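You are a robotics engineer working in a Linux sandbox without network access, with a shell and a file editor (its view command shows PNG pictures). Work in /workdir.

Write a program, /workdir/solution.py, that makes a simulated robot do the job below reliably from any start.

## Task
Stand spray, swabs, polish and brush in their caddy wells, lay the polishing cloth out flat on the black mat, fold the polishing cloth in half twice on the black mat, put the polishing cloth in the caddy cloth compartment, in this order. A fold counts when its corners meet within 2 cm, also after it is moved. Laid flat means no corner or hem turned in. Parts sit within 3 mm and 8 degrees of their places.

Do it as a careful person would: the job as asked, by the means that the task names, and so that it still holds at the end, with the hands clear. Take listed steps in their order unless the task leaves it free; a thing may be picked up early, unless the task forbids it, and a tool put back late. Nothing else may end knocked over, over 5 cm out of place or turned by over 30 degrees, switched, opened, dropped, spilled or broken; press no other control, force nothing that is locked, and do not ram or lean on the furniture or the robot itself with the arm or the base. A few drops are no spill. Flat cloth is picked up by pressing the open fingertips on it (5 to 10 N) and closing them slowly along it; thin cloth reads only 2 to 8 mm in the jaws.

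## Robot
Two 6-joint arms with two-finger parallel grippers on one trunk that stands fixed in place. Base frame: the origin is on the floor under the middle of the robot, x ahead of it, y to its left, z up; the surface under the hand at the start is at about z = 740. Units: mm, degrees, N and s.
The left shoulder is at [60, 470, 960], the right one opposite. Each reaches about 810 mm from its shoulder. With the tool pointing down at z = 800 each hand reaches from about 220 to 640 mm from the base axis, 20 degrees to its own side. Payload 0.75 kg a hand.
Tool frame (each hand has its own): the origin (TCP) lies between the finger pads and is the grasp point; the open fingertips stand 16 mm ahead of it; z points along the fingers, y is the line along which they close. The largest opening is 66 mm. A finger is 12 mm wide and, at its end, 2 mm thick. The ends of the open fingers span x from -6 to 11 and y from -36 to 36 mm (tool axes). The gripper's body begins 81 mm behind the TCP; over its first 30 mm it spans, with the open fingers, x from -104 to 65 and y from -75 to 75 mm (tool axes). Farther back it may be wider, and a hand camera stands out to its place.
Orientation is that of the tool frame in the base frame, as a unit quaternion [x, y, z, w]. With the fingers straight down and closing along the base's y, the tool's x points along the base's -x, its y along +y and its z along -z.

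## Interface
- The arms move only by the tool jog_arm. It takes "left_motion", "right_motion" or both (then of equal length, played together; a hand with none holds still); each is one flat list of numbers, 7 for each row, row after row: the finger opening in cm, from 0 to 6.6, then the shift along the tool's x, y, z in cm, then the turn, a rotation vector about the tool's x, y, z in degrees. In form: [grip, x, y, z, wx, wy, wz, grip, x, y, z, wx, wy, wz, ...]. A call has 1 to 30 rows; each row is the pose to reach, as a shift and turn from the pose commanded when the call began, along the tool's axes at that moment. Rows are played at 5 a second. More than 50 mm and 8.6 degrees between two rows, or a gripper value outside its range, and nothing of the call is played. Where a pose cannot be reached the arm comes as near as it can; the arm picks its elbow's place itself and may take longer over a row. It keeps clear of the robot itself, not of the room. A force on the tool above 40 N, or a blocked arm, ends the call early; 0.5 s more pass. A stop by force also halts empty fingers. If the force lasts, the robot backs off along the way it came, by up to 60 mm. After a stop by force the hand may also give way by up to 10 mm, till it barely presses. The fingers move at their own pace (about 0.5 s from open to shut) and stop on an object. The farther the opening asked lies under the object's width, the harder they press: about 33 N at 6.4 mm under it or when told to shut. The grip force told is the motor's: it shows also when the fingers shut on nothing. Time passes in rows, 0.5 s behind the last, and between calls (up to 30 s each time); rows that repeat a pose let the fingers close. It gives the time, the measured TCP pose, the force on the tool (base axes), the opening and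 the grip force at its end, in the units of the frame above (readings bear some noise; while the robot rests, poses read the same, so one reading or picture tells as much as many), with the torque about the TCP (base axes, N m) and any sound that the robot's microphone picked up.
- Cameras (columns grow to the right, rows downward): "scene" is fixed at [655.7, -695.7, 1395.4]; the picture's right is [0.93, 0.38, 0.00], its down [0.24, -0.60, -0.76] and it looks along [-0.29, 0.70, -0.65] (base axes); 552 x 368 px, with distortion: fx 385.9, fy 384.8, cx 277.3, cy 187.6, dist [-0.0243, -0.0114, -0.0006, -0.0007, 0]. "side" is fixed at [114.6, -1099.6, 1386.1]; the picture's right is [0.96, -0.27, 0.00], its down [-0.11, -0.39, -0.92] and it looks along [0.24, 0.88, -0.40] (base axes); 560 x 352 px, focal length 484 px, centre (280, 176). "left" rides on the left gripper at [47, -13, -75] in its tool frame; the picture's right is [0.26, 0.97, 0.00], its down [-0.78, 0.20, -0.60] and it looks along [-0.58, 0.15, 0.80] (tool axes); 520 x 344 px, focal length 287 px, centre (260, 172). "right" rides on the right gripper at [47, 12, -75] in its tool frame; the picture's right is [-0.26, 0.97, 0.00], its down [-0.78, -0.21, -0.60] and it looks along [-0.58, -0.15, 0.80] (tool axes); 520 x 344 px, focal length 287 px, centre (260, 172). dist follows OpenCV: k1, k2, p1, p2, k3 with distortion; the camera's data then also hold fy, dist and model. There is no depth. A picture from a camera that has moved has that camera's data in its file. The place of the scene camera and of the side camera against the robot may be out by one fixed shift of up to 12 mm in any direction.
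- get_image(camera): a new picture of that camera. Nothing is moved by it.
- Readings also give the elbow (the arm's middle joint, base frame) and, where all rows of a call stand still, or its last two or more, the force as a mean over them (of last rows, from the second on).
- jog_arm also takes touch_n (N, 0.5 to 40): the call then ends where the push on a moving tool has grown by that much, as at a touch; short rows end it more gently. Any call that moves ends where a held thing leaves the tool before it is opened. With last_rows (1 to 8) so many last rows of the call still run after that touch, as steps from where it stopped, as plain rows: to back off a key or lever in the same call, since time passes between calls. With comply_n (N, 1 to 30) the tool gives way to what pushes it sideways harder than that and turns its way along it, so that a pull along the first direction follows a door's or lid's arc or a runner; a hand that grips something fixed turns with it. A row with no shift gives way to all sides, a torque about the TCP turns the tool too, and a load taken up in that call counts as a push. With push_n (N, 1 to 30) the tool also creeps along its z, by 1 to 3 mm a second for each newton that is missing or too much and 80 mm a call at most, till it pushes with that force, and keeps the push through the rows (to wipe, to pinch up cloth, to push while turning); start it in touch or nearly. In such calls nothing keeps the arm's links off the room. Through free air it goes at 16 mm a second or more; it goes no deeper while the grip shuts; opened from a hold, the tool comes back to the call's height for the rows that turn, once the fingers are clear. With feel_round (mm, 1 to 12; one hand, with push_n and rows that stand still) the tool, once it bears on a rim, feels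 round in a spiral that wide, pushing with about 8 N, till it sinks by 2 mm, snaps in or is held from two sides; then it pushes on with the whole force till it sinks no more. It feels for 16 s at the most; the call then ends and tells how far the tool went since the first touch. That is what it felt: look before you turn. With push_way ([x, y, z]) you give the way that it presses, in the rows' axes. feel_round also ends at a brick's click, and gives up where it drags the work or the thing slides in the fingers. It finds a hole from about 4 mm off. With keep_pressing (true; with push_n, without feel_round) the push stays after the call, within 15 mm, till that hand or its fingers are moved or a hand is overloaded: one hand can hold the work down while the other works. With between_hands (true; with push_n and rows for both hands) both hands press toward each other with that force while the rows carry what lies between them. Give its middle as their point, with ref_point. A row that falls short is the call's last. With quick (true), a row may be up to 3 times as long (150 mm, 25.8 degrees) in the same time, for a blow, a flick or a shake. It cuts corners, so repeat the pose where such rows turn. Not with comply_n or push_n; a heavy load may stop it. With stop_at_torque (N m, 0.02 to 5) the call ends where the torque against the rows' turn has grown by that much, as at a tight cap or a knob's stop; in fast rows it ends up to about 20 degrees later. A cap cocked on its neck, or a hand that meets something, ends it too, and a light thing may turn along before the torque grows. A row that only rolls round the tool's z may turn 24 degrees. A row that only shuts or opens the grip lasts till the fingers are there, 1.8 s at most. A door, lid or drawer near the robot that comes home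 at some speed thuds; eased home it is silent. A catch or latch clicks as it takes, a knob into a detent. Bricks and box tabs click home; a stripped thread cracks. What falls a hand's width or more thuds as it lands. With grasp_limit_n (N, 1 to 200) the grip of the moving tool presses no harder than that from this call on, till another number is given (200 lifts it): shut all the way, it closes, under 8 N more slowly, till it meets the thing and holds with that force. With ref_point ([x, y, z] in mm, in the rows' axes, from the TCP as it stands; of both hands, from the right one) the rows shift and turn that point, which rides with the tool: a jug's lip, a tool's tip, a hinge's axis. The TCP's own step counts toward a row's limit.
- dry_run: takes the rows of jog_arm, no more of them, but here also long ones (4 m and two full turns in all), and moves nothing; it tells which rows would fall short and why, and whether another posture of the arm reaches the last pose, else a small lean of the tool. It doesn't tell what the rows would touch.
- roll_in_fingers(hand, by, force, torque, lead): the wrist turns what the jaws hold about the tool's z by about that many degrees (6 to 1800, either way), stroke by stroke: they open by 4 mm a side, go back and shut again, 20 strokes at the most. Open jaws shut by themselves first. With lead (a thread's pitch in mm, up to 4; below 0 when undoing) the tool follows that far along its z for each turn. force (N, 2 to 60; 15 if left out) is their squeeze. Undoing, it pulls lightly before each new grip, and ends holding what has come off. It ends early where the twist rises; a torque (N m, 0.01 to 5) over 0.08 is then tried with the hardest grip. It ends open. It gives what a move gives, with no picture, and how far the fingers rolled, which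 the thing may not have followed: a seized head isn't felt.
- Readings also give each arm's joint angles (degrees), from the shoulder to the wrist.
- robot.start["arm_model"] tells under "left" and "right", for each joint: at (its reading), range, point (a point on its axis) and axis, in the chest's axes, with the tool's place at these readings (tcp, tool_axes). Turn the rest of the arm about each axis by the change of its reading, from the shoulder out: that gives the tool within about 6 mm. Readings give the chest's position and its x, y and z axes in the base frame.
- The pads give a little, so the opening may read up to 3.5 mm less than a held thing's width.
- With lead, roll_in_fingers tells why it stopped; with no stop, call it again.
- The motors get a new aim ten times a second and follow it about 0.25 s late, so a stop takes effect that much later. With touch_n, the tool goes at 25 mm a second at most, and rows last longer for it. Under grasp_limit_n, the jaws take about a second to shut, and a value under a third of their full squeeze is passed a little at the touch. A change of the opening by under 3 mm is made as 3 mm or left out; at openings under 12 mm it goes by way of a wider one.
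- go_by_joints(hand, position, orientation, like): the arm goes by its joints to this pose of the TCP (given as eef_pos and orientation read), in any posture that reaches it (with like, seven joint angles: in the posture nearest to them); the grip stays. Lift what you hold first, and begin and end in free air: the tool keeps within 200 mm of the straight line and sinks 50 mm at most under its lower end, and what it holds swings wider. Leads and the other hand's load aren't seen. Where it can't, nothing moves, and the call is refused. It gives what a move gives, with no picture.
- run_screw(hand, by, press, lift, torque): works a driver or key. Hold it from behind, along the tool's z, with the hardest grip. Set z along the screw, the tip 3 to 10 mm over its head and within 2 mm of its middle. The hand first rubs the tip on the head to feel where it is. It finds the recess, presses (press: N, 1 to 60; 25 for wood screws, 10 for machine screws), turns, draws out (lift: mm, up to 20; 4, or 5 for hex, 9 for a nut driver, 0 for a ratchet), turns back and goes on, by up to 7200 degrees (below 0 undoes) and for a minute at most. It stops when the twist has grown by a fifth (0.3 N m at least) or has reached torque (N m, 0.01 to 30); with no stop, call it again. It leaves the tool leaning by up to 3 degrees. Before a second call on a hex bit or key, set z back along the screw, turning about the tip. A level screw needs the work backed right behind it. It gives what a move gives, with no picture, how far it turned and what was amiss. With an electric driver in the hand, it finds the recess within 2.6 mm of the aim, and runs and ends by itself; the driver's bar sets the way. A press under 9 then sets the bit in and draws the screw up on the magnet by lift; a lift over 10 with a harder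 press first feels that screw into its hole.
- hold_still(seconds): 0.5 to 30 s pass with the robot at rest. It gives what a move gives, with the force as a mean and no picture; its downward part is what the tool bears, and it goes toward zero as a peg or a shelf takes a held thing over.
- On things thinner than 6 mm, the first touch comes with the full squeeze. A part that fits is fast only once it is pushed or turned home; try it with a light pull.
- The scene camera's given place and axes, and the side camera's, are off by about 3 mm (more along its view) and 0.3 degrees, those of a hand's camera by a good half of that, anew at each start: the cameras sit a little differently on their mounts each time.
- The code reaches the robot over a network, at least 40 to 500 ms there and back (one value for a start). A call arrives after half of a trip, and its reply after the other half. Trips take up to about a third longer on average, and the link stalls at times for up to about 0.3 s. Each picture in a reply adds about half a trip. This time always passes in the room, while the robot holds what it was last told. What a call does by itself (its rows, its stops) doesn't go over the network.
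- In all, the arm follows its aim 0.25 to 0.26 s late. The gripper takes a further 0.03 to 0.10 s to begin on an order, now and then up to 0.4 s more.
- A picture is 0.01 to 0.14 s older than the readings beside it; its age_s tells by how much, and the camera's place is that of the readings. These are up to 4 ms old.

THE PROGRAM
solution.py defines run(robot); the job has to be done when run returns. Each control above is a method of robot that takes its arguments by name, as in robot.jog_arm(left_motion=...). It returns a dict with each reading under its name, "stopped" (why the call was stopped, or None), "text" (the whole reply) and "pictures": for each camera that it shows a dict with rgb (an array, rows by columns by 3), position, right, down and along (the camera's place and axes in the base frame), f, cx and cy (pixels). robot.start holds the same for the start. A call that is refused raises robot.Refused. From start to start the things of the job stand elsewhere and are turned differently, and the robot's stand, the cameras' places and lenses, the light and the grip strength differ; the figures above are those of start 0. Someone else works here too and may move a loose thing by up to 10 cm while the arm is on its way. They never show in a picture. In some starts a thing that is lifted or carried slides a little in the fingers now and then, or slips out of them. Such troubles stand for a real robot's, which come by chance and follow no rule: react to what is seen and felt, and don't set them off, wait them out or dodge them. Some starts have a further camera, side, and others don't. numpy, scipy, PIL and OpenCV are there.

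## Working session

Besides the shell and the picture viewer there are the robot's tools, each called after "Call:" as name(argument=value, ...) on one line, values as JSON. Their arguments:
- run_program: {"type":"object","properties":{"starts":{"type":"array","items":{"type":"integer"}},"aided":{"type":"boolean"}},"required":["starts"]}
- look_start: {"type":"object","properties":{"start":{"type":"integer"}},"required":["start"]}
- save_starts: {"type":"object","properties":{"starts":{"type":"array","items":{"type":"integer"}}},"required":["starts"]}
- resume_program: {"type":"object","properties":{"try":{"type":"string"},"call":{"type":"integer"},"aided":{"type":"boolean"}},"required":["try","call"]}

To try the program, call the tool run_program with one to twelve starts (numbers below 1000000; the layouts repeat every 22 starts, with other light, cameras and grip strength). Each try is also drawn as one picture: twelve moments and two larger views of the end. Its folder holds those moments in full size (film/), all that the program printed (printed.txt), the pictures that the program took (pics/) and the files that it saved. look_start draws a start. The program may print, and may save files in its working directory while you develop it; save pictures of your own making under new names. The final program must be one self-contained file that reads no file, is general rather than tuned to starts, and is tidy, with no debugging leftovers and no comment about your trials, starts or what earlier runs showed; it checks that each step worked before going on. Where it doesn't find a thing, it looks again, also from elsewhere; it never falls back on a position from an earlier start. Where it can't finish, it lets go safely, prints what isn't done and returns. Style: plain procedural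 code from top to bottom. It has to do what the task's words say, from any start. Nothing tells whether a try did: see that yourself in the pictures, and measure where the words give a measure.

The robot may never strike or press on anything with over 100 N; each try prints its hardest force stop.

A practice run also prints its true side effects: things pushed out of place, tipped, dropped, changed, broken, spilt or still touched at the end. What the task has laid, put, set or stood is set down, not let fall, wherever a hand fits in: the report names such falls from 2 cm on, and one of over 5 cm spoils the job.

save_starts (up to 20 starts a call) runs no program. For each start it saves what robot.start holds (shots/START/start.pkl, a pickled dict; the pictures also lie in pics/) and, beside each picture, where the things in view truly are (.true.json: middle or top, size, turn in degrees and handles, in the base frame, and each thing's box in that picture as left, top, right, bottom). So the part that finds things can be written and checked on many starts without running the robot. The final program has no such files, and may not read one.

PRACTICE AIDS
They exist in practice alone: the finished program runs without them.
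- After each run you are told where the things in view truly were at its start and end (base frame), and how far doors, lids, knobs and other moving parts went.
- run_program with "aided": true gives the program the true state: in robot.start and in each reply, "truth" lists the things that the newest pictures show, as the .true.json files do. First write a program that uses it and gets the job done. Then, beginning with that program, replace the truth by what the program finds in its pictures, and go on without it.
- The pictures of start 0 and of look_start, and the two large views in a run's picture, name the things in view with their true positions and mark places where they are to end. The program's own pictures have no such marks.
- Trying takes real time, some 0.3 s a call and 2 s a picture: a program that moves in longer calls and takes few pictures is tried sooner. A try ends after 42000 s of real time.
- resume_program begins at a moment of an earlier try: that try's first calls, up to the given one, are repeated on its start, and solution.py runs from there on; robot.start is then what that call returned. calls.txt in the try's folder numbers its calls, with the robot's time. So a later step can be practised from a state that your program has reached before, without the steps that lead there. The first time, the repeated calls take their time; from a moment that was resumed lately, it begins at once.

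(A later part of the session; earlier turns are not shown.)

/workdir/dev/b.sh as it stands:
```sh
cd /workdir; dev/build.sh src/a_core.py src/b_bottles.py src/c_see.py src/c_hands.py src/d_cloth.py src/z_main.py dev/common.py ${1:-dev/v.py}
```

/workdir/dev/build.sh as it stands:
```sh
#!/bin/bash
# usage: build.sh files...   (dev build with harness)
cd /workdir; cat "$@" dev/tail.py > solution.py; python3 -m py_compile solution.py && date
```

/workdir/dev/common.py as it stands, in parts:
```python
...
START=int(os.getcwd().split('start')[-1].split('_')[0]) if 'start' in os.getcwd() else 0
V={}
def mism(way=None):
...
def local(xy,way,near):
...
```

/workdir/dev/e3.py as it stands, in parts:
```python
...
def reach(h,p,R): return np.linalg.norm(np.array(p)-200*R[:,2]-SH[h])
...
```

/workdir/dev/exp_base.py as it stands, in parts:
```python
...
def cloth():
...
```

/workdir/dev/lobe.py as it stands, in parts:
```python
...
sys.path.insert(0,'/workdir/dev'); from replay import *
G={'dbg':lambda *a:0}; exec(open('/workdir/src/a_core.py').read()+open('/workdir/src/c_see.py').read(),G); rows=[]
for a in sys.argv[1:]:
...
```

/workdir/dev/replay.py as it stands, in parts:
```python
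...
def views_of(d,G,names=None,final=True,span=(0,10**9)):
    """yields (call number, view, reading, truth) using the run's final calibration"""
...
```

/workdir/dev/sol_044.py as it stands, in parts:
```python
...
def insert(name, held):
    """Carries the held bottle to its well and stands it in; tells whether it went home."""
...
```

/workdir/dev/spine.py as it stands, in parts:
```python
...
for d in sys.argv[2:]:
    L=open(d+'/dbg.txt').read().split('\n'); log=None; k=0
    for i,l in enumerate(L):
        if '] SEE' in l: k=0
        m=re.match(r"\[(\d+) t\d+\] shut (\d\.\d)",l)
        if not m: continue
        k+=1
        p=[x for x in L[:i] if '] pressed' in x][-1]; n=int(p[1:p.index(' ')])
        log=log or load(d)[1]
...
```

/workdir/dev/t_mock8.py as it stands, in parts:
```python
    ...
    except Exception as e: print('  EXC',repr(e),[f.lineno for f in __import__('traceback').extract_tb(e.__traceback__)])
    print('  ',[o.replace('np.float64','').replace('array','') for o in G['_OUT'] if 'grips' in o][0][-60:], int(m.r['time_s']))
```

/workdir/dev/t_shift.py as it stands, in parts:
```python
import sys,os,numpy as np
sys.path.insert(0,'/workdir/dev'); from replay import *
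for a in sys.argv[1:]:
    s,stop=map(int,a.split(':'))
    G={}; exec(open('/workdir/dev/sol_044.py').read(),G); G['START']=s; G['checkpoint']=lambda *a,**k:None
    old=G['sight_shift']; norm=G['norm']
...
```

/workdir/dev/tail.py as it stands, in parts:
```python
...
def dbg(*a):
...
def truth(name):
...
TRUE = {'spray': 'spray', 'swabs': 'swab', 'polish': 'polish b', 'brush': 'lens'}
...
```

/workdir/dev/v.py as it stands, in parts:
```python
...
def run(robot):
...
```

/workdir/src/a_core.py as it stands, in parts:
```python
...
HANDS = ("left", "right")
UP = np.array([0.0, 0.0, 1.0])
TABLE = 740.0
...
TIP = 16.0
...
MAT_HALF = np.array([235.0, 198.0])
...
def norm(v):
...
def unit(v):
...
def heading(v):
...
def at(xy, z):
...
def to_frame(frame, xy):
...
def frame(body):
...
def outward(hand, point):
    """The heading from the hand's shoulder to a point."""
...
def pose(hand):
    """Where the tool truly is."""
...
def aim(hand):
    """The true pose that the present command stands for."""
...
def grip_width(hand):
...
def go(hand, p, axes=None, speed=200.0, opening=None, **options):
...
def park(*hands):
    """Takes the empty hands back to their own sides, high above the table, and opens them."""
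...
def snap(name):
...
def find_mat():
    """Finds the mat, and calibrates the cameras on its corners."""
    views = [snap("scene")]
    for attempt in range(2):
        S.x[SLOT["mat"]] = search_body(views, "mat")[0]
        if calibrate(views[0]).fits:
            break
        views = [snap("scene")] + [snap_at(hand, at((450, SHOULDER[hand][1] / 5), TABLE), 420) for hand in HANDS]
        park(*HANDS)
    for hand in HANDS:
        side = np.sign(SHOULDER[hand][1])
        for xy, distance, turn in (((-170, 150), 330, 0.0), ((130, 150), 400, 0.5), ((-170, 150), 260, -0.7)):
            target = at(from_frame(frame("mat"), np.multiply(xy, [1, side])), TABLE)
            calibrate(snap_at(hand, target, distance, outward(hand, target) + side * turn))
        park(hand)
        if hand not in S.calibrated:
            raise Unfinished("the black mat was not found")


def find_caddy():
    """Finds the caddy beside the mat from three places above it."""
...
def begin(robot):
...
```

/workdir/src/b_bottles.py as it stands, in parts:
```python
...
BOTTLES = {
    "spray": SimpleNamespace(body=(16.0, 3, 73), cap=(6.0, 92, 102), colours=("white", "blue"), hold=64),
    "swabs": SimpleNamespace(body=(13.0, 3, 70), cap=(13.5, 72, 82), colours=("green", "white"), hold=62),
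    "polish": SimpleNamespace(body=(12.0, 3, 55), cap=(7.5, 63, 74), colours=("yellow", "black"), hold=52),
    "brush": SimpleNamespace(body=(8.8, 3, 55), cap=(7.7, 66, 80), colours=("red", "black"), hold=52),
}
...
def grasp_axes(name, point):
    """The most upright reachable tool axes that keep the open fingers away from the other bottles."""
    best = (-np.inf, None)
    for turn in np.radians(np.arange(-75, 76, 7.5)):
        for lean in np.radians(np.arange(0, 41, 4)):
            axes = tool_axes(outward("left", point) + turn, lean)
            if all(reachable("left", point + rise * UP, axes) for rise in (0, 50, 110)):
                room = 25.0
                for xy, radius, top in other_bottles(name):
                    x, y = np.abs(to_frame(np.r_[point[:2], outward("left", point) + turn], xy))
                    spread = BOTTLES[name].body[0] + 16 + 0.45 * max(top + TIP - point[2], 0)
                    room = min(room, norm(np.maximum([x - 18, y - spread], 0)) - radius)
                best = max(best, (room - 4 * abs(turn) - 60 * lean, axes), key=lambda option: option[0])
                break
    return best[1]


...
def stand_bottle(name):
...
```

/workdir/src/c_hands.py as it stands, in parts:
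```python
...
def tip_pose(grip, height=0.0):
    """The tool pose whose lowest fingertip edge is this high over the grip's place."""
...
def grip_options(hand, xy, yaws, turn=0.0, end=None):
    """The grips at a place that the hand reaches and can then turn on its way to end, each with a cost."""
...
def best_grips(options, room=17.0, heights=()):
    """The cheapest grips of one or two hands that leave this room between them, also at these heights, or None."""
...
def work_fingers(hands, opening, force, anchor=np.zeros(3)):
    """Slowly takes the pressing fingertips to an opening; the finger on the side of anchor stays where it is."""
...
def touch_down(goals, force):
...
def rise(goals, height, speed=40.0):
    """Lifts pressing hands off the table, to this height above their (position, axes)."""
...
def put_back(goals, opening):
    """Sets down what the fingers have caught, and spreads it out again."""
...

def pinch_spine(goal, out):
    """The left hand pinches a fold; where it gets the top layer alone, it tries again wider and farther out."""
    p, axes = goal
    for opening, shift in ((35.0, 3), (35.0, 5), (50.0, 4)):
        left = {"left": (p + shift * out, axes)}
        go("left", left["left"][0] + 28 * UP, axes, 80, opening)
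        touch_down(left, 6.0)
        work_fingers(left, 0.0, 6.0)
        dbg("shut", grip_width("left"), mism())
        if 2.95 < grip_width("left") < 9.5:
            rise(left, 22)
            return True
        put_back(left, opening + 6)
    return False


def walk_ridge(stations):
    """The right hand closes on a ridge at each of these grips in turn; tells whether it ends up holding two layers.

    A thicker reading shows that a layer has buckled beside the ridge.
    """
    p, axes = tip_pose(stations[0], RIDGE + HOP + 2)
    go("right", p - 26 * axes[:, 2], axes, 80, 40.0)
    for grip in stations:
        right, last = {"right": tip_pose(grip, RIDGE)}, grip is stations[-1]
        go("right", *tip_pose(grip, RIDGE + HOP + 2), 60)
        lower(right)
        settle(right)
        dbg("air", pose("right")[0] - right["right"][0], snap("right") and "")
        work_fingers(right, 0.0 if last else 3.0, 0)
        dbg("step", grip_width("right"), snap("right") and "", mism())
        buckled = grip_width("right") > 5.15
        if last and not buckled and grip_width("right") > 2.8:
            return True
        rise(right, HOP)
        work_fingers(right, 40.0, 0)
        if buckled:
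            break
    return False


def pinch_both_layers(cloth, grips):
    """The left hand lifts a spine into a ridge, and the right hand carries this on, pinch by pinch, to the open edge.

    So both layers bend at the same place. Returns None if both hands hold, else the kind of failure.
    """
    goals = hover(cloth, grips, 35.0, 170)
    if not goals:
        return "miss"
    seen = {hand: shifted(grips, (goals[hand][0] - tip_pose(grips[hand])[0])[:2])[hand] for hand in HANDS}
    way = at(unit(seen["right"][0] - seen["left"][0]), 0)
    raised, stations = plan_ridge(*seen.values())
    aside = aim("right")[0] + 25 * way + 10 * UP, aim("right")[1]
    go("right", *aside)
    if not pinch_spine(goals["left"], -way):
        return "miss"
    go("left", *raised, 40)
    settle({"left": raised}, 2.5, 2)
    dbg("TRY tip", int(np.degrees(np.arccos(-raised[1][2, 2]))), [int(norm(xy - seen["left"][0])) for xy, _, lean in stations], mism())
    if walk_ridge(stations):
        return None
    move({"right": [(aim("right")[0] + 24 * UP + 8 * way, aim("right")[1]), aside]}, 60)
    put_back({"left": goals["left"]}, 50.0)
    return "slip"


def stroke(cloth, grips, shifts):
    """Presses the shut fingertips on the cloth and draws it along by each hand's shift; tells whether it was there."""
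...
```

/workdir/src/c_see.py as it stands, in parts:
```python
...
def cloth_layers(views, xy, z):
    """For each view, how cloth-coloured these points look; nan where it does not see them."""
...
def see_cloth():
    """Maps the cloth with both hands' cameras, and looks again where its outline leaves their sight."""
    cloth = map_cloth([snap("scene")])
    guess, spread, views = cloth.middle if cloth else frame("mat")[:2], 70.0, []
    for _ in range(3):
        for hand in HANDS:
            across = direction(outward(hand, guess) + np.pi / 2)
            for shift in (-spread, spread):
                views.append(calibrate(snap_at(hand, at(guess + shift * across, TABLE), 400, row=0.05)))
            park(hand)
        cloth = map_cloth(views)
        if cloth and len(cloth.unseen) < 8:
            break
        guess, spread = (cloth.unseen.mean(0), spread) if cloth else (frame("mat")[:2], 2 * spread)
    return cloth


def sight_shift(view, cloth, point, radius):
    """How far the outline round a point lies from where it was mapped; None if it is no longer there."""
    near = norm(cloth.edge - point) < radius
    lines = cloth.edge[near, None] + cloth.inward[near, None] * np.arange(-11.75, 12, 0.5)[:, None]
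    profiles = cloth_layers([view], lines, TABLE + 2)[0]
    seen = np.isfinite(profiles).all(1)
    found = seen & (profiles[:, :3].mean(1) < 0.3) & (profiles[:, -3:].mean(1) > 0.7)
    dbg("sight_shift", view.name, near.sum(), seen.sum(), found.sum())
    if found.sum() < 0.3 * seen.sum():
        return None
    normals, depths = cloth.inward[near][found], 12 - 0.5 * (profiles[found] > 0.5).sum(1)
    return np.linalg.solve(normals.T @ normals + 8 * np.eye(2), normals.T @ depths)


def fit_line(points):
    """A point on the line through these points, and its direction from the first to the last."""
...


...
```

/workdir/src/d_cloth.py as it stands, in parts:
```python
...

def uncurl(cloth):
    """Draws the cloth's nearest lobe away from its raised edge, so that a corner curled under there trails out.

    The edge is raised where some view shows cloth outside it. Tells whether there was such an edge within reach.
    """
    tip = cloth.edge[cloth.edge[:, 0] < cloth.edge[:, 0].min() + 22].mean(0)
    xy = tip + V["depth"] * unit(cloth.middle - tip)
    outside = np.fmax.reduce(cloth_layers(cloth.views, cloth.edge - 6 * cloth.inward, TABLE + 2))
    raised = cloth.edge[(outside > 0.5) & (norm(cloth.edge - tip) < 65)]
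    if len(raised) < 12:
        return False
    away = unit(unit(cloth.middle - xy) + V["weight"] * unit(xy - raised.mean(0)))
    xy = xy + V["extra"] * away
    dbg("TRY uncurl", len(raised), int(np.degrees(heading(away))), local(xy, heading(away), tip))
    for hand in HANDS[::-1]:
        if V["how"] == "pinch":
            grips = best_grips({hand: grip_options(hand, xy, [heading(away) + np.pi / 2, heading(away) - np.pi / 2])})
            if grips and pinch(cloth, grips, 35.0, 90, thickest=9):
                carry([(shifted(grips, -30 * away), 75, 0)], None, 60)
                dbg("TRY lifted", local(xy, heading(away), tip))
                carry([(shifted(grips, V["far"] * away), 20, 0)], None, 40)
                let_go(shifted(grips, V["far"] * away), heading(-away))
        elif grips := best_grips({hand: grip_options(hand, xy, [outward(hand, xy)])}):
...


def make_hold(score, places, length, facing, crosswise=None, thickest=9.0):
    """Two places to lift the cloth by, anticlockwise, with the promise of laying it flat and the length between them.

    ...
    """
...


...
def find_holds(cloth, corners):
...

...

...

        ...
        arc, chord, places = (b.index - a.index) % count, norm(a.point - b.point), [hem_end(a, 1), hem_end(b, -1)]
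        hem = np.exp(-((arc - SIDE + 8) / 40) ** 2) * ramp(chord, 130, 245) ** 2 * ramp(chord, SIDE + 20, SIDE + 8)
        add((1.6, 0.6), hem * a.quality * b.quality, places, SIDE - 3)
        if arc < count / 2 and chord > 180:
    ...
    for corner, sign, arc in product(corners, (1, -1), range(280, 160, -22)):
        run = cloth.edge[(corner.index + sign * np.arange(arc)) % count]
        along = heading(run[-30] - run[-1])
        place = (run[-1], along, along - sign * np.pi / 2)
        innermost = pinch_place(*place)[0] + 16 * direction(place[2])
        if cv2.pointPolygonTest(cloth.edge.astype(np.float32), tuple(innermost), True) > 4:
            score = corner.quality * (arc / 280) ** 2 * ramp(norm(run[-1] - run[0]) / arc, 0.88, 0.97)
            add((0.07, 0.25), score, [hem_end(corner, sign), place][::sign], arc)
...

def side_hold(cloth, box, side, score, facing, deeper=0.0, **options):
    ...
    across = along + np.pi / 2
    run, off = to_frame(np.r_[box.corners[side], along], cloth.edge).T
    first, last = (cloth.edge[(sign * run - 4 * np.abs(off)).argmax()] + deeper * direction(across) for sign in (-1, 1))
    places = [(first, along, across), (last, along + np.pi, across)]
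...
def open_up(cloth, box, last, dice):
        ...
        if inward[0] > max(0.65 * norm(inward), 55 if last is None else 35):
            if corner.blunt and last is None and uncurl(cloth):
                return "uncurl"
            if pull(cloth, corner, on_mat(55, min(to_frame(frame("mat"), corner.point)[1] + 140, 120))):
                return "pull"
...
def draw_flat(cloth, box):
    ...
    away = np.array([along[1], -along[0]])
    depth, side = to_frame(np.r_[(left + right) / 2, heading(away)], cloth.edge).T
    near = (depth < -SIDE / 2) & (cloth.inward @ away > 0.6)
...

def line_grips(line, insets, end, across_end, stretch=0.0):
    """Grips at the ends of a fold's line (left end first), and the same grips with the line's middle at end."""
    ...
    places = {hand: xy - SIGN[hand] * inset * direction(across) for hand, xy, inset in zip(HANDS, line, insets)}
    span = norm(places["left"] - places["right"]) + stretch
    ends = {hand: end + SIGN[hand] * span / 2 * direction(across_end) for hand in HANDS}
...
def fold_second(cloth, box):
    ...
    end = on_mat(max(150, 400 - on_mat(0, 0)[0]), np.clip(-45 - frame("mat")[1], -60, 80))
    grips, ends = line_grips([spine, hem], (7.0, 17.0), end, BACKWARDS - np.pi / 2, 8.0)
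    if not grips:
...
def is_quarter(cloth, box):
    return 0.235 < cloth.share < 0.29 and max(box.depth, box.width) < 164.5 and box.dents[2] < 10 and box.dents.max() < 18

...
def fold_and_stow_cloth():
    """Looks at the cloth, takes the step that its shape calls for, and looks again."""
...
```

```bash
cd /workdir && for f in a_core b_bottles c_see c_hands d_cloth z_main; do cp src/$f.py dev/bak_${f}_044.py; done && python3 - <<'EOF'
import re
def sub(f,a,b,n=1):
    s=open(f).read(); assert s.count(a)>=1,(f,a); s=s.replace(a,b) if n==0 else s.replace(a,b,n); open(f,'w').write(s)
f='src/c_see.py'
s=open(f).read()
i=s.index('def sight_shift'); j=s.index('def fit_line')
s=s[:i]+'''def sight_shift(view, cloth, point, radius):
    """How far the outline round a point lies from where it was mapped; None if the cloth is no longer there."""
    lines = cloth.edge[:, None] + cloth.inward[:, None] * np.arange(-11.75, 12, 0.5)[:, None]
    profiles = cloth_layers([view], lines, TABLE + 2)[0]
    seen = np.isfinite(profiles).all(1)
    found = seen & (profiles[:, :3].mean(1) < 0.3) & (profiles[:, -3:].mean(1) > 0.7)
    dbg("sight_shift", view.name, seen.sum(), found.sum())
    if found.sum() < 0.45 * seen.sum():
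        return None
    found &= norm(cloth.edge - point) < radius
    normals, depths = cloth.inward[found], 12 - 0.5 * (profiles[found] > 0.5).sum(1)
    return np.linalg.solve(normals.T @ normals + 8 * np.eye(2), normals.T @ depths)


'''+s[j:]
s=s.replace("guess, spread, views =","guess, apart, views =").replace("for shift in (-spread, spread)","for shift in (-apart, apart)").replace("guess, spread = (cloth.unseen.mean(0), spread) if cloth else (frame(\"mat\")[:2], 2 * spread)","guess, apart = (cloth.unseen.mean(0), apart) if cloth else (frame(\"mat\")[:2], 2 * apart)")
open(f,'w').write(s)

f='src/d_cloth.py'
s=open(f).read()
i=s.index('def uncurl'); j=s.index('def make_hold')
s=s[:i]+'''def uncurl(cloth):
    """Draws the cloth's nearest lobe away from its raised edge, so that a corner curled under there trails out.

    The edge is raised where some view shows cloth outside it. Returns the step's name, or None if there is no
    such edge within reach.
    """
    tip = cloth.edge[cloth.edge[:, 0] < cloth.edge[:, 0].min() + 22].mean(0)
    xy = tip + 26 * unit(cloth.middle - tip)
    outside = np.fmax.reduce(cloth_layers(cloth.views, cloth.edge - 6 * cloth.inward, TABLE + 2))
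    raised = cloth.edge[(outside > 0.5) & (norm(cloth.edge - tip) < 65)]
    if len(raised) < 12:
        return None
    away = unit(unit(cloth.middle - xy) + 2 * unit(xy - raised.mean(0)))
    xy = xy + 4 * away
    dbg("TRY uncurl", len(raised), int(np.degrees(heading(away))), local(xy, heading(away), tip))
    for hand in HANDS[::-1]:
        if grips := best_grips({hand: grip_options(hand, xy, [outward(hand, xy)])}):
            return "uncurl" if stroke(cloth, grips, {hand: 50 * at(away, 0)}) else "miss"
    return None


'''+s[j:]
s=s.replace('''            if corner.blunt and last is None and uncurl(cloth):
                return "uncurl"
''','''            if corner.blunt and last is None and (step := uncurl(cloth)):
                return step
''')
s=s.replace("max(box.depth, box.width) < 164.5 and box.dents[2] < 10 and box.dents.max() < 18","max(box.depth, box.width) < 168 and box.dents[2] < 12 and box.dents.max() < 20")
s=s.replace("depth, side = to_frame(np.r_[(left + right) / 2, heading(away)], cloth.edge).T","depth = to_frame(np.r_[(left + right) / 2, heading(away)], cloth.edge)[:, 0]")
s=s.replace("across_end, stretch=0.0)","across_end, wider=0.0)").replace('places["right"]) + stretch','places["right"]) + wider')
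s=s.replace("run = cloth.edge[(corner.index","hem = cloth.edge[(corner.index").replace("run[-30] - run[-1]","hem[-30] - hem[-1]").replace("place = (run[-1],","place = (hem[-1],").replace("norm(run[-1] - run[0])","norm(hem[-1] - hem[0])")
s=s.replace("hem = np.exp(-((arc","likely = np.exp(-((arc").replace("hem * a.quality","likely * a.quality")
s=s.replace("run, off = to_frame","onward, off = to_frame").replace("sign * run - 4","sign * onward - 4")
open(f,'w').write(s)

f='src/c_hands.py'
s=open(f).read()
i=s.index('def pinch_spine'); j=s.index('def walk_ridge')
s=s[:i]+'''def pinch_spine(goal, out):
    """The left hand pinches a fold; where it gets the top layer alone, it tries again farther out."""
    p, axes = goal
    shift = V["shift"]
    for _ in range(3):
        left = {"left": (p + shift * out, axes)}
        go("left", left["left"][0] + 28 * UP, axes, 80, 35.0)
        touch_down(left, 6.0)
        work_fingers(left, 0.0, 6.0)
        dbg("shut", grip_width("left"), snap("left") and "", snap("right") and "", mism())
        if 2.25 < grip_width("left") < 6:
            rise(left, 22)
            return True
        shift += 2.5 if grip_width("left") > 0.7 else -3
        put_back(left, 41.0)
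    return False


'''+s[j:]
s=s.replace('''    aside = aim("right")[0] + 25 * way + 10 * UP, aim("right")[1]
    go("right", *aside)
''','''    aside = aim("right")[0] + (70 if V["flat"] else 25) * way + 10 * UP, aim("right")[1]
    go("right", *aside)
    if V["flat"]:
        upright = grip_options("left", seen["left"][0], [seen["left"][1]])[0][1]
        dbg("TRY lean", int(np.degrees(seen["left"][2])), int(np.degrees(upright[2])))
        goals["left"] = tip_pose(upright, 6)
''')
s=s.replace("for xy, _, lean in stations]","for xy, _, _ in stations]")
open(f,'w').write(s)
sub('src/a_core.py','for attempt in range(2)','for _ in range(2)')
sub('src/b_bottles.py','point + rise * UP, axes) for rise in','point + height * UP, axes) for height in')
sub('src/b_bottles.py','spread = BOTTLES','half_span = BOTTLES'); sub('src/b_bottles.py','y - spread]','y - half_span]')
EOF
cat dev/t_mock.py | head -60
```

```text
"""offline check of the cloth stage: perfect arms, drawn pictures, scripted cloth"""
exec(open('dev/mock.py').read())
import cv2,time,traceback
OUT={}
for s,n,lo,edge,*_ in pickle.load(open('view/corners.pkl','rb')): OUT.setdefault(int(s),[]).append(edge)
CAM={'left':([47,-13,-75],[0.26,0.97,0],[-0.78,0.2,-0.6],[-0.58,0.15,0.8]),'right':([47,12,-75],[-0.26,0.97,0],[-0.78,-0.21,-0.6],[-0.58,-0.15,0.8])}
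for st in [int(a) for a in sys.argv[1:]] or [0,2,3,9,11,17,20]:
    os.getcwd=lambda:f'start{st}'
    G={}; exec(compile(open('/workdir/solution.py').read(),'sol','exec'),G); m,T=setup(G,st); S=G['S']; print('==',st); t0=time.time()
    W={'poly':OUT.get(st,OUT[0])[0]}
    def fm(): t=T['black mat']; S.x[30:33]=[*t['top'][:2],np.radians(t['yaw']+90)]; S.x[33:36]=[*G['from_frame'](S.x[30:33],(0,345)),S.x[32]]
    def get_image(camera):
        pic=dict(m.start['pictures'][camera])
        if camera in CAM:
            p,a=m.P[camera]; pic.update(position=p+a@CAM[camera][0],**{k:a@v for k,v in zip(('right','down','along'),CAM[camera][1:])})
        v=G['make_view'](camera,pic); im=np.full(pic['rgb'].shape,70,np.uint8); poly=W['poly']
        poly=np.concatenate([np.linspace(a,b,8) for a,b in zip(poly,np.roll(poly,-1,0))])
        cv2.fillPoly(im,[np.int32(G['project'](v,G['at'](poly,742)).clip(-5000,5000)*16)],(110,180,240),shift=4); pic['rgb']=im
        return {'pictures':{camera:pic}}
    m.get_image=get_image
    def rect(xy,yaw,d,w): return G['from_frame'](np.r_[xy,yaw],[(0,-w/2),(d,-w/2),(d,w/2),(0,w/2)])
    def hook(name,after):
        f=G[name]
        def g(*a,**k):
            r=f(*a,**k); after(r,*a); return r
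        G[name]=g
    def laid(r,grips,ends,way,path,*a):
        mid=np.mean([e[0] for e in ends.values()],0); L=path[0][0]
        print('   laid',L,*[np.r_[g[0],np.degrees(g[1:])].astype(int).tolist() for g in grips.values()])
        W['poly']=rect(mid-6*G['direction'](way),way,*(((286,149) if np.linalg.norm(ends['left'][0]-ends['right'][0])<200 else (272,296) if len(G['_OUT'])%2 else (286,296)) if L>300 else (149,149) if len(ends)==1 or np.linalg.norm(ends['left'][0]-ends['right'][0])<200 else (149,297)))
    hook('drag_lay',laid)
    hook('stow',lambda r,*a:(print('   stow',r,[o for o in G['_OUT'] if 'route' in o][-1][8:]),W.update(poly=rect(G['from_frame'](S.x[33:36],(-75,-40)),S.x[35],150,150))))
    hook('pull',lambda r,*a:r and (print('   pull'),W.update(poly=OUT.get(st,OUT[0])[1])))
    def shape(p): return G['from_frame'](np.r_[G['on_mat'](50,G['best_y']()),S.x[32]],p)
    sq=[(0,-148),(297,-148),(297,148)]
    hook('draw_flat',lambda r,*a:r and (print('   draw',end=''),W.update(poly=shape(sq+[(7,141)]))))
    hook('stretch',lambda r,c,p,i,d:(print('   stretch',r,end=''),i==9 and W.update(poly=shape(sq+[(0,148)]))))
    hook('uncurl',lambda r,*a:print('   uncurl',r))
    hook('straighten',lambda r,*a:(print('   straighten',r),W.update(poly=W['half'])))
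    hook('fold_second',lambda r,*a:r=='slip' and W.update(half=W['poly'],poly=W['poly']+0.1*(W['poly'][::-1]-W['poly'])))
    G.update(calibrate=lambda v:v,find_mat=fm,tcloth=lambda:0,truth=lambda n:None,mism=lambda *a:'',local=lambda *a:'',find_caddy=lambda:0,stand_bottle=lambda n:0,checkpoint=lambda *a,**k:0)
    m.r['text']=''
    try: G['_run'](m)
    except Exception as e: print('  EXC',repr(e),[f.lineno for f in traceback.extract_tb(e.__traceback__)])
    print('   t',int(m.r['time_s']),'calls',m.n,'cpu',int(time.time()-t0)); open('view/mock.txt','w').write('\n'.join(G['_OUT']))
if os.environ.get('SHOW'):
    W['poly']=rect(G['on_mat'](25,15),S.x[32],297,297); cl=G['see_cloth'](); print(cl.share,len(cl.unseen),len(cl.views))
    cv2.imwrite('view/a.png',np.hstack([(v.rgb*(0.5+0.5*v.free[...,None]))[::2,::2,::-1] for v in cl.views[:4]]))
```

```bash
cd /workdir && cat > dev/spine2.py <<'EOF'
"""spine2.py rundirs: real inset at each spine press"""
import sys,re,cv2,numpy as np
sys.path.insert(0,'/workdir/dev'); from replay import *
G={}; exec(open('/workdir/dev/sol_044.py').read(),G); tiles=[]
for d in sys.argv[1:]:
    L=open(d+'/dbg.txt').read().split('\n'); k=0
    for i,l in enumerate(L):
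        if '] SEE' in l: k=0
        m=re.match(r"\[(\d+) t\d+\] shut (\d\.\d)",l)
        if not m: continue
        k+=1
        p=[x for x in L[:i] if '] pressed' in x][-1]; n=int(p[1:p.index(' ')])
        tip=re.search(r'D\d+,\d+,(\d+),(\d+)',next((x for x in L[i+1:i+4] if 'TRY tip' in x or 'lifted' in x),''))
        for _,v,r,_ in views_of(d,G,['left'],span=(n,n)):
            p,ax=G['pose']('left'); low=p+16*ax[:,2]+9*ax[:,0]; out=G['unit'](ax[:2,0]); side=ax[:2,1]
            s=np.arange(30,-10,-0.25); res=[]
            for y in (-17,0,17):
                c=G['cloth_layers']([v],low[:2]+y*side+s[:,None]*out,low[2]-1)[0]; res.append(s[np.argmax(np.nan_to_num(c)>0.3)])
            px=G['project'](v,np.array([low+17.5*ax[:,1],low-17.5*ax[:,1]]))
            print(d[5:8],d.split('start')[-1],k,m[2],'lean',int(np.degrees(np.arccos(-ax[2,2]))),'roll',int(np.degrees(ax[2,1])),'z%.0f'%low[2],res,'tip',tip and int(tip[2])-int(tip[1]))
            im=v.raw[...,::-1].copy()
            for q in px: cv2.circle(im,tuple(np.int32(q)),2,(0,0,255),-1)
            tiles.append(im[40:180,150:380])
tiles=tiles[-12:]; tiles+=[tiles[0]*0]*(-len(tiles)%4)
cv2.imwrite('view/a.png',np.vstack([np.hstack(tiles[i:i+4]) for i in range(0,len(tiles),4)]))
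EOF
python dev/spine2.py runs/040_* runs/042_* runs/043_* runs/044_* 2>&1 | sed 's/np.float64//g' | sort -k3,3n -k4,4n | cut -c1-120
```

```text
040 135 1 1.9 lean 28 roll 0 z743 [(14.5), (13.0), (11.5)] tip 4
043 772 1 1.9 lean 28 roll 0 z743 [(7.75), (8.25), (8.25)] tip 21
040 141 1 2.0 lean 28 roll 0 z743 [(10.25), (10.25), (10.25)] tip 7
042 671 1 2.0 lean 24 roll 0 z743 [(9.0), (9.25), (9.5)] tip 16
043 728 1 2.0 lean 29 roll 0 z744 [(6.75), (11.75), (13.75)] tip 6
043 750 1 2.2 lean 28 roll 0 z743 [(14.75), (15.75), (16.25)] tip 8
043 759 1 2.2 lean 24 roll 0 z743 [(8.25), (8.5), (10.75)] tip 15
040 132 1 2.5 lean 24 roll 0 z741 [(7.5), (7.25), (7.25)] tip -2
043 759 1 2.5 lean 24 roll 0 z742 [(30.0), (-5.75), (30.0)] tip None
044 372 1 2.5 lean 24 roll 0 z742 [(4.5), (4.0), (5.0)] tip None
044 379 1 2.5 lean 24 roll 0 z743 [(5.0), (5.25), (5.0)] tip 2
043 781 1 2.6 lean 24 roll 0 z743 [(8.5), (7.5), (10.0)] tip 2
040 149 1 2.7 lean 28 roll 0 z743 [(9.0), (9.0), (8.25)] tip -4
042 618 1 2.7 lean 29 roll 0 z743 [(7.75), (9.25), (15.5)] tip 3
042 662 1 2.7 lean 29 roll 0 z743 [(9.25), (10.25), (17.5)] tip 1
043 737 1 2.7 lean 24 roll 0 z742 [(4.5), (3.25), (3.5)] tip 1
044 395 1 2.7 lean 28 roll 0 z742 [(30.0), (3.75), (30.0)] tip None
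040 143 1 2.8 lean 28 roll 0 z743 [(11.0), (10.75), (10.75)] tip -11
044 386 1 2.8 lean 24 roll 0 z743 [(3.25), (3.75), (3.25)] tip None
042 684 1 2.9 lean 28 roll 0 z743 [(8.75), (8.5), (8.75)] tip 4
040 139 1 3.0 lean 24 roll 0 z742 [(7.25), (7.25), (7.25)] tip 1
042 715 1 3.0 lean 24 roll 0 z743 [(9.5), (8.75), (9.5)] tip 4
044 371 1 3.0 lean 28 roll 0 z743 [(8.75), (8.75), (9.5)] tip 4
042 605 1 3.1 lean 24 roll 0 z743 [(30.0), (8.0), (8.5)] tip 2
044 374 1 3.1 lean 24 roll 0 z742 [(3.25), (3.75), (3.0)] tip 1
044 382 1 3.1 lean 24 roll 0 z741 [(6.75), (6.75), (6.75)] tip 1
040 145 1 3.2 lean 24 roll 0 z742 [(10.25), (9.75), (9.5)] tip 2
040 146 1 3.3 lean 24 roll 0 z743 [(10.75), (10.25), (10.25)] tip -7
040 132 1 3.4 lean 24 roll 0 z741 [(6.75), (6.0), (6.25)] tip 1
040 134 1 3.4 lean 28 roll 0 z743 [(7.5), (6.5), (30.0)] tip 1
040 151 1 3.4 lean 28 roll 0 z743 [(4.5), (4.75), (4.0)] tip 11
042 627 1 3.4 lean 24 roll 0 z744 [(30.0), (8.25), (10.75)] tip 3
044 416 1 3.4 lean 25 roll 0 z742 [(10.75), (10.25), (10.0)] tip 5
040 145 1 3.5 lean 24 roll 0 z742 [(9.25), (8.75), (8.75)] tip 3
042 596 1 3.5 lean 28 roll 0 z743 [(10.75), (9.75), (7.5)] tip 1
043 737 1 3.5 lean 24 roll 0 z742 [(3.25), (2.5), (30.0)] tip 2
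043 737 1 3.5 lean 25 roll 0 z743 [(8.25), (12.0), (15.5)] tip 4
042 693 1 3.6 lean 24 roll 0 z743 [(7.75), (7.75), (7.75)] tip 3
040 149 1 3.8 lean 28 roll 0 z743 [(8.25), (8.25), (9.0)] tip 4
042 693 1 3.8 lean 24 roll 0 z742 [(4.25), (4.75), (3.5)] tip 1
040 146 1 4.0 lean 29 roll 0 z742 [(12.75), (12.0), (12.5)] tip 4
040 139 1 4.6 lean 28 roll 0 z742 [(10.75), (11.0), (11.0)] tip 7
042 706 1 4.7 lean 28 roll 0 z744 [(7.5), (7.5), (7.5)] tip 1
044 379 1 4.7 lean 24 roll 0 z743 [(3.75), (1.25), (30.0)] tip 2
043 759 2 2.0 lean 25 roll 0 z742 [(30.0), (-7.75), (30.0)] tip 31
044 395 2 2.7 lean 29 roll 0 z742 [(9.5), (4.75), (6.25)] tip 3
044 372 2 2.8 lean 25 roll 0 z742 [(9.75), (6.5), (8.5)] tip 3
044 386 2 2.8 lean 24 roll 0 z743 [(9.0), (4.5), (7.0)] tip 3
044 379 2 3.1 lean 25 roll 0 z743 [(9.75), (7.0), (7.0)] tip 2
043 737 2 3.9 lean 25 roll 0 z742 [(5.0), (-0.25), (3.5)] tip 1
043 759 3 3.2 lean 24 roll 0 z743 [(2.75), (1.0), (4.75)] tip 31
044 395 3 3.4 lean 29 roll 0 z742 [(15.0), (11.5), (12.25)] tip 3
044 372 3 4.2 lean 24 roll 0 z742 [(13.0), (7.75), (11.75)] tip 3
044 386 3 9.2 lean 25 roll 0 z743 [(18.75), (14.0), (15.75)] tip 3
```

View /workdir/view/a.png

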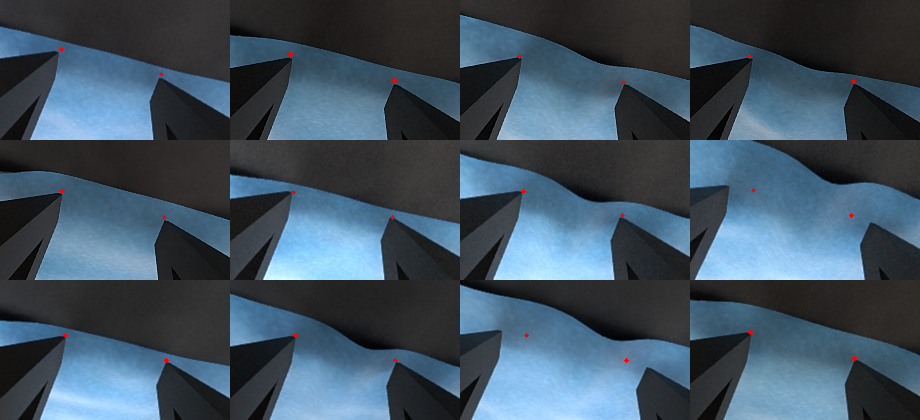

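```bash
cd /workdir && python3 - <<'EOF'
f='src/c_hands.py'
s=open(f).read()
i=s.index('def pinch_spine'); j=s.index('def walk_ridge')
s=s[:i]+'''def cloth_beyond(hand, out):
    """How far the cloth reaches beyond the pressing fingertips in the direction out."""
    p, axes = pose(hand)
    tip = p + TIP * axes[:, 2] + (9 if axes[2, 0] < 0 else -6) * axes[:, 0]
    lines = tip + np.arange(-18, 19, 6)[:, None, None] * axes[:, 1] + np.arange(0, 14, 0.5)[:, None] * out
    return 0.5 * np.median((cloth_layers([snap(hand)], lines, tip[2] - 1)[0] > 0.35).sum(1))


def pinch_spine(goal, out):
    """The left hand pinches a fold right at its edge, as farther in it would get the top layer alone."""
    p, axes = goal
    for attempt in range(5):
        left = {"left": (p + V["shift"] * out, axes)}
        go("left", left["left"][0] + 22 * UP, axes, 80, 35.0)
        touch_down(left, 6.0)
        beyond = cloth_beyond("left", out)
        dbg("TRY beyond", beyond)
        if beyond > 6 and attempt < 2:
            rise(left, 14)
            p = p + min(beyond - 3.5, 5) * out
            continue
        work_fingers(left, 0.0, 6.0)
        dbg("shut", grip_width("left"), snap("left") and "", snap("right") and "", mism())
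        if 2.15 < grip_width("left") < 6:
            rise(left, 22)
            return True
        p = p + (2 if grip_width("left") > 0.7 and beyond > 2 else -4) * out
        put_back(left, 41.0)
    return False


'''+s[j:]
s=s.replace('''    aside = aim("right")[0] + (70 if V["flat"] else 25) * way + 10 * UP, aim("right")[1]
    go("right", *aside)
    if V["flat"]:
        upright = grip_options("left", seen["left"][0], [seen["left"][1]])[0][1]
        dbg("TRY lean", int(np.degrees(seen["left"][2])), int(np.degrees(upright[2])))
        goals["left"] = tip_pose(upright, 6)
''','''    aside = aim("right")[0] + 25 * way + 10 * UP, aim("right")[1]
    go("right", *aside)
''')
open(f,'w').write(s)
EOF
cat > dev/v.py <<'EOF'
STARTS=[437,438,432,439,423,421,422,424,425,427,428,431]
def variant(k):
    V.update(steps=16,shift=4.5)
    dbg('variant',V)
def stop_here(history,cloth,box):
    return len(_LOG)>520
def run(robot):
    begin(robot); variant(STARTS.index(START))
    park(*HANDS); find_mat(); find_caddy(); snap('scene')
    near={n:truth(TRUE[n]) and (np.abs(to_frame(frame('mat'),truth(TRUE[n])['centre']))<MAT_HALF+45).all() for n in BOTTLES}
    for n in BOTTLES:
        if near[n]: stand_bottle(n)
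    fold_and_stow_cloth()
EOF
python3 -c "print([s%22 for s in [437,438,432,439,423,421,422,424,425,427,428,431]])"; sh dev/b.sh;  timeout 500 python dev/t_mock.py 437 421 2>&1 | tail -15 | cut -c1-200; grep -n "beyond\|shut" view/mock.txt
```

```text
[19, 20, 14, 21, 5, 3, 4, 6, 7, 9, 10, 13]
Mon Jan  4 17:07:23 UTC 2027
== 437
   pull
   laid 360 [309, 30, -66, 0] [456, -206, 132, 0]
   draw   stretch True   laid 205 [459, 66, -95, 0] [434, -217, 84, 0]
   laid 190 [336, -51, -34, 24] [440, -122, -34, -4]
   stow True  route [ -85.3 -251.9  -70.   -40.    63.    29. ] [ 6.6 34.3  0.2]
   t 376 calls 242 cpu 5
== 421
   pull
   laid 360 [308, 30, -65, 0] [456, -205, 131, 0]
   draw   stretch True   laid 205 [469, 100, -84, 0] [494, -183, 95, 0]
   laid 190 [352, -25, -24, 24] [467, -77, -24, -4]
   stow True  route [ -77.  -304.9  -70.   -40.    63.    29. ] [-3.5 37.6  1.5]
   t 387 calls 249 cpu 6
7:[0 t26] shut [3.5]
15:[0 t71] shut [3.5, 3.5]
38:[0 t229] shut [3.5, 3.5]
46:[0 t271] TRY beyond 6.00
47:[0 t273] shut 3.50   
66:[0 t358] shut [3.5]
```

```bash
cd /workdir && sed -i 's/left = {"left": (p + V\["shift"\] \* out, axes)}/left = {"left": (p, axes)}/' src/c_hands.py && sed -i 's/line_grips(\[spine, hem\], (7.0, 17.0)/line_grips([spine, hem], (2.5, 17.0)/' src/d_cloth.py && sed -i 's/,shift=4.5//' dev/v.py && sh dev/b.sh;  timeout 500 python dev/t_mock.py 437 438 432 439 423 421 422 424 425 427 428 431 2>&1 | grep "laid 190\|EXC\|==" | tr '\n' ' ' | cut -c1-1200
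```

```text
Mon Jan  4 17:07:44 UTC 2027
== 437    laid 190 [332, -48, -34, 24] [440, -122, -34, 0] == 438    laid 190 [342, -62, -31, 24] [454, -129, -31, 0] == 432    laid 190 [343, -74, -32, 24] [453, -144, -32, 0] == 439    laid 190 [343, -47, -33, 24] [452, -119, -33, 0] == 423    laid 190 [324, -11, -31, 24] [436, -78, -31, 0] == 421    laid 190 [348, -24, -24, 24] [467, -77, -24, 0] == 422    laid 190 [339, -15, -22, 24] [459, -64, -22, 0] == 424    laid 190 [352, -62, -33, 24] [461, -134, -33, 0] == 425    laid 190 [342, -42, -31, 24] [453, -110, -31, 0] == 427    laid 190 [342, -66, -32, 24] [452, -135, -32, 0] == 428    laid 190 [327, -69, -35, 24] [433, -144, -35, 0] == 431    laid 190 [342, -51, -29, 24] [455, -116, -29, 0] 
```

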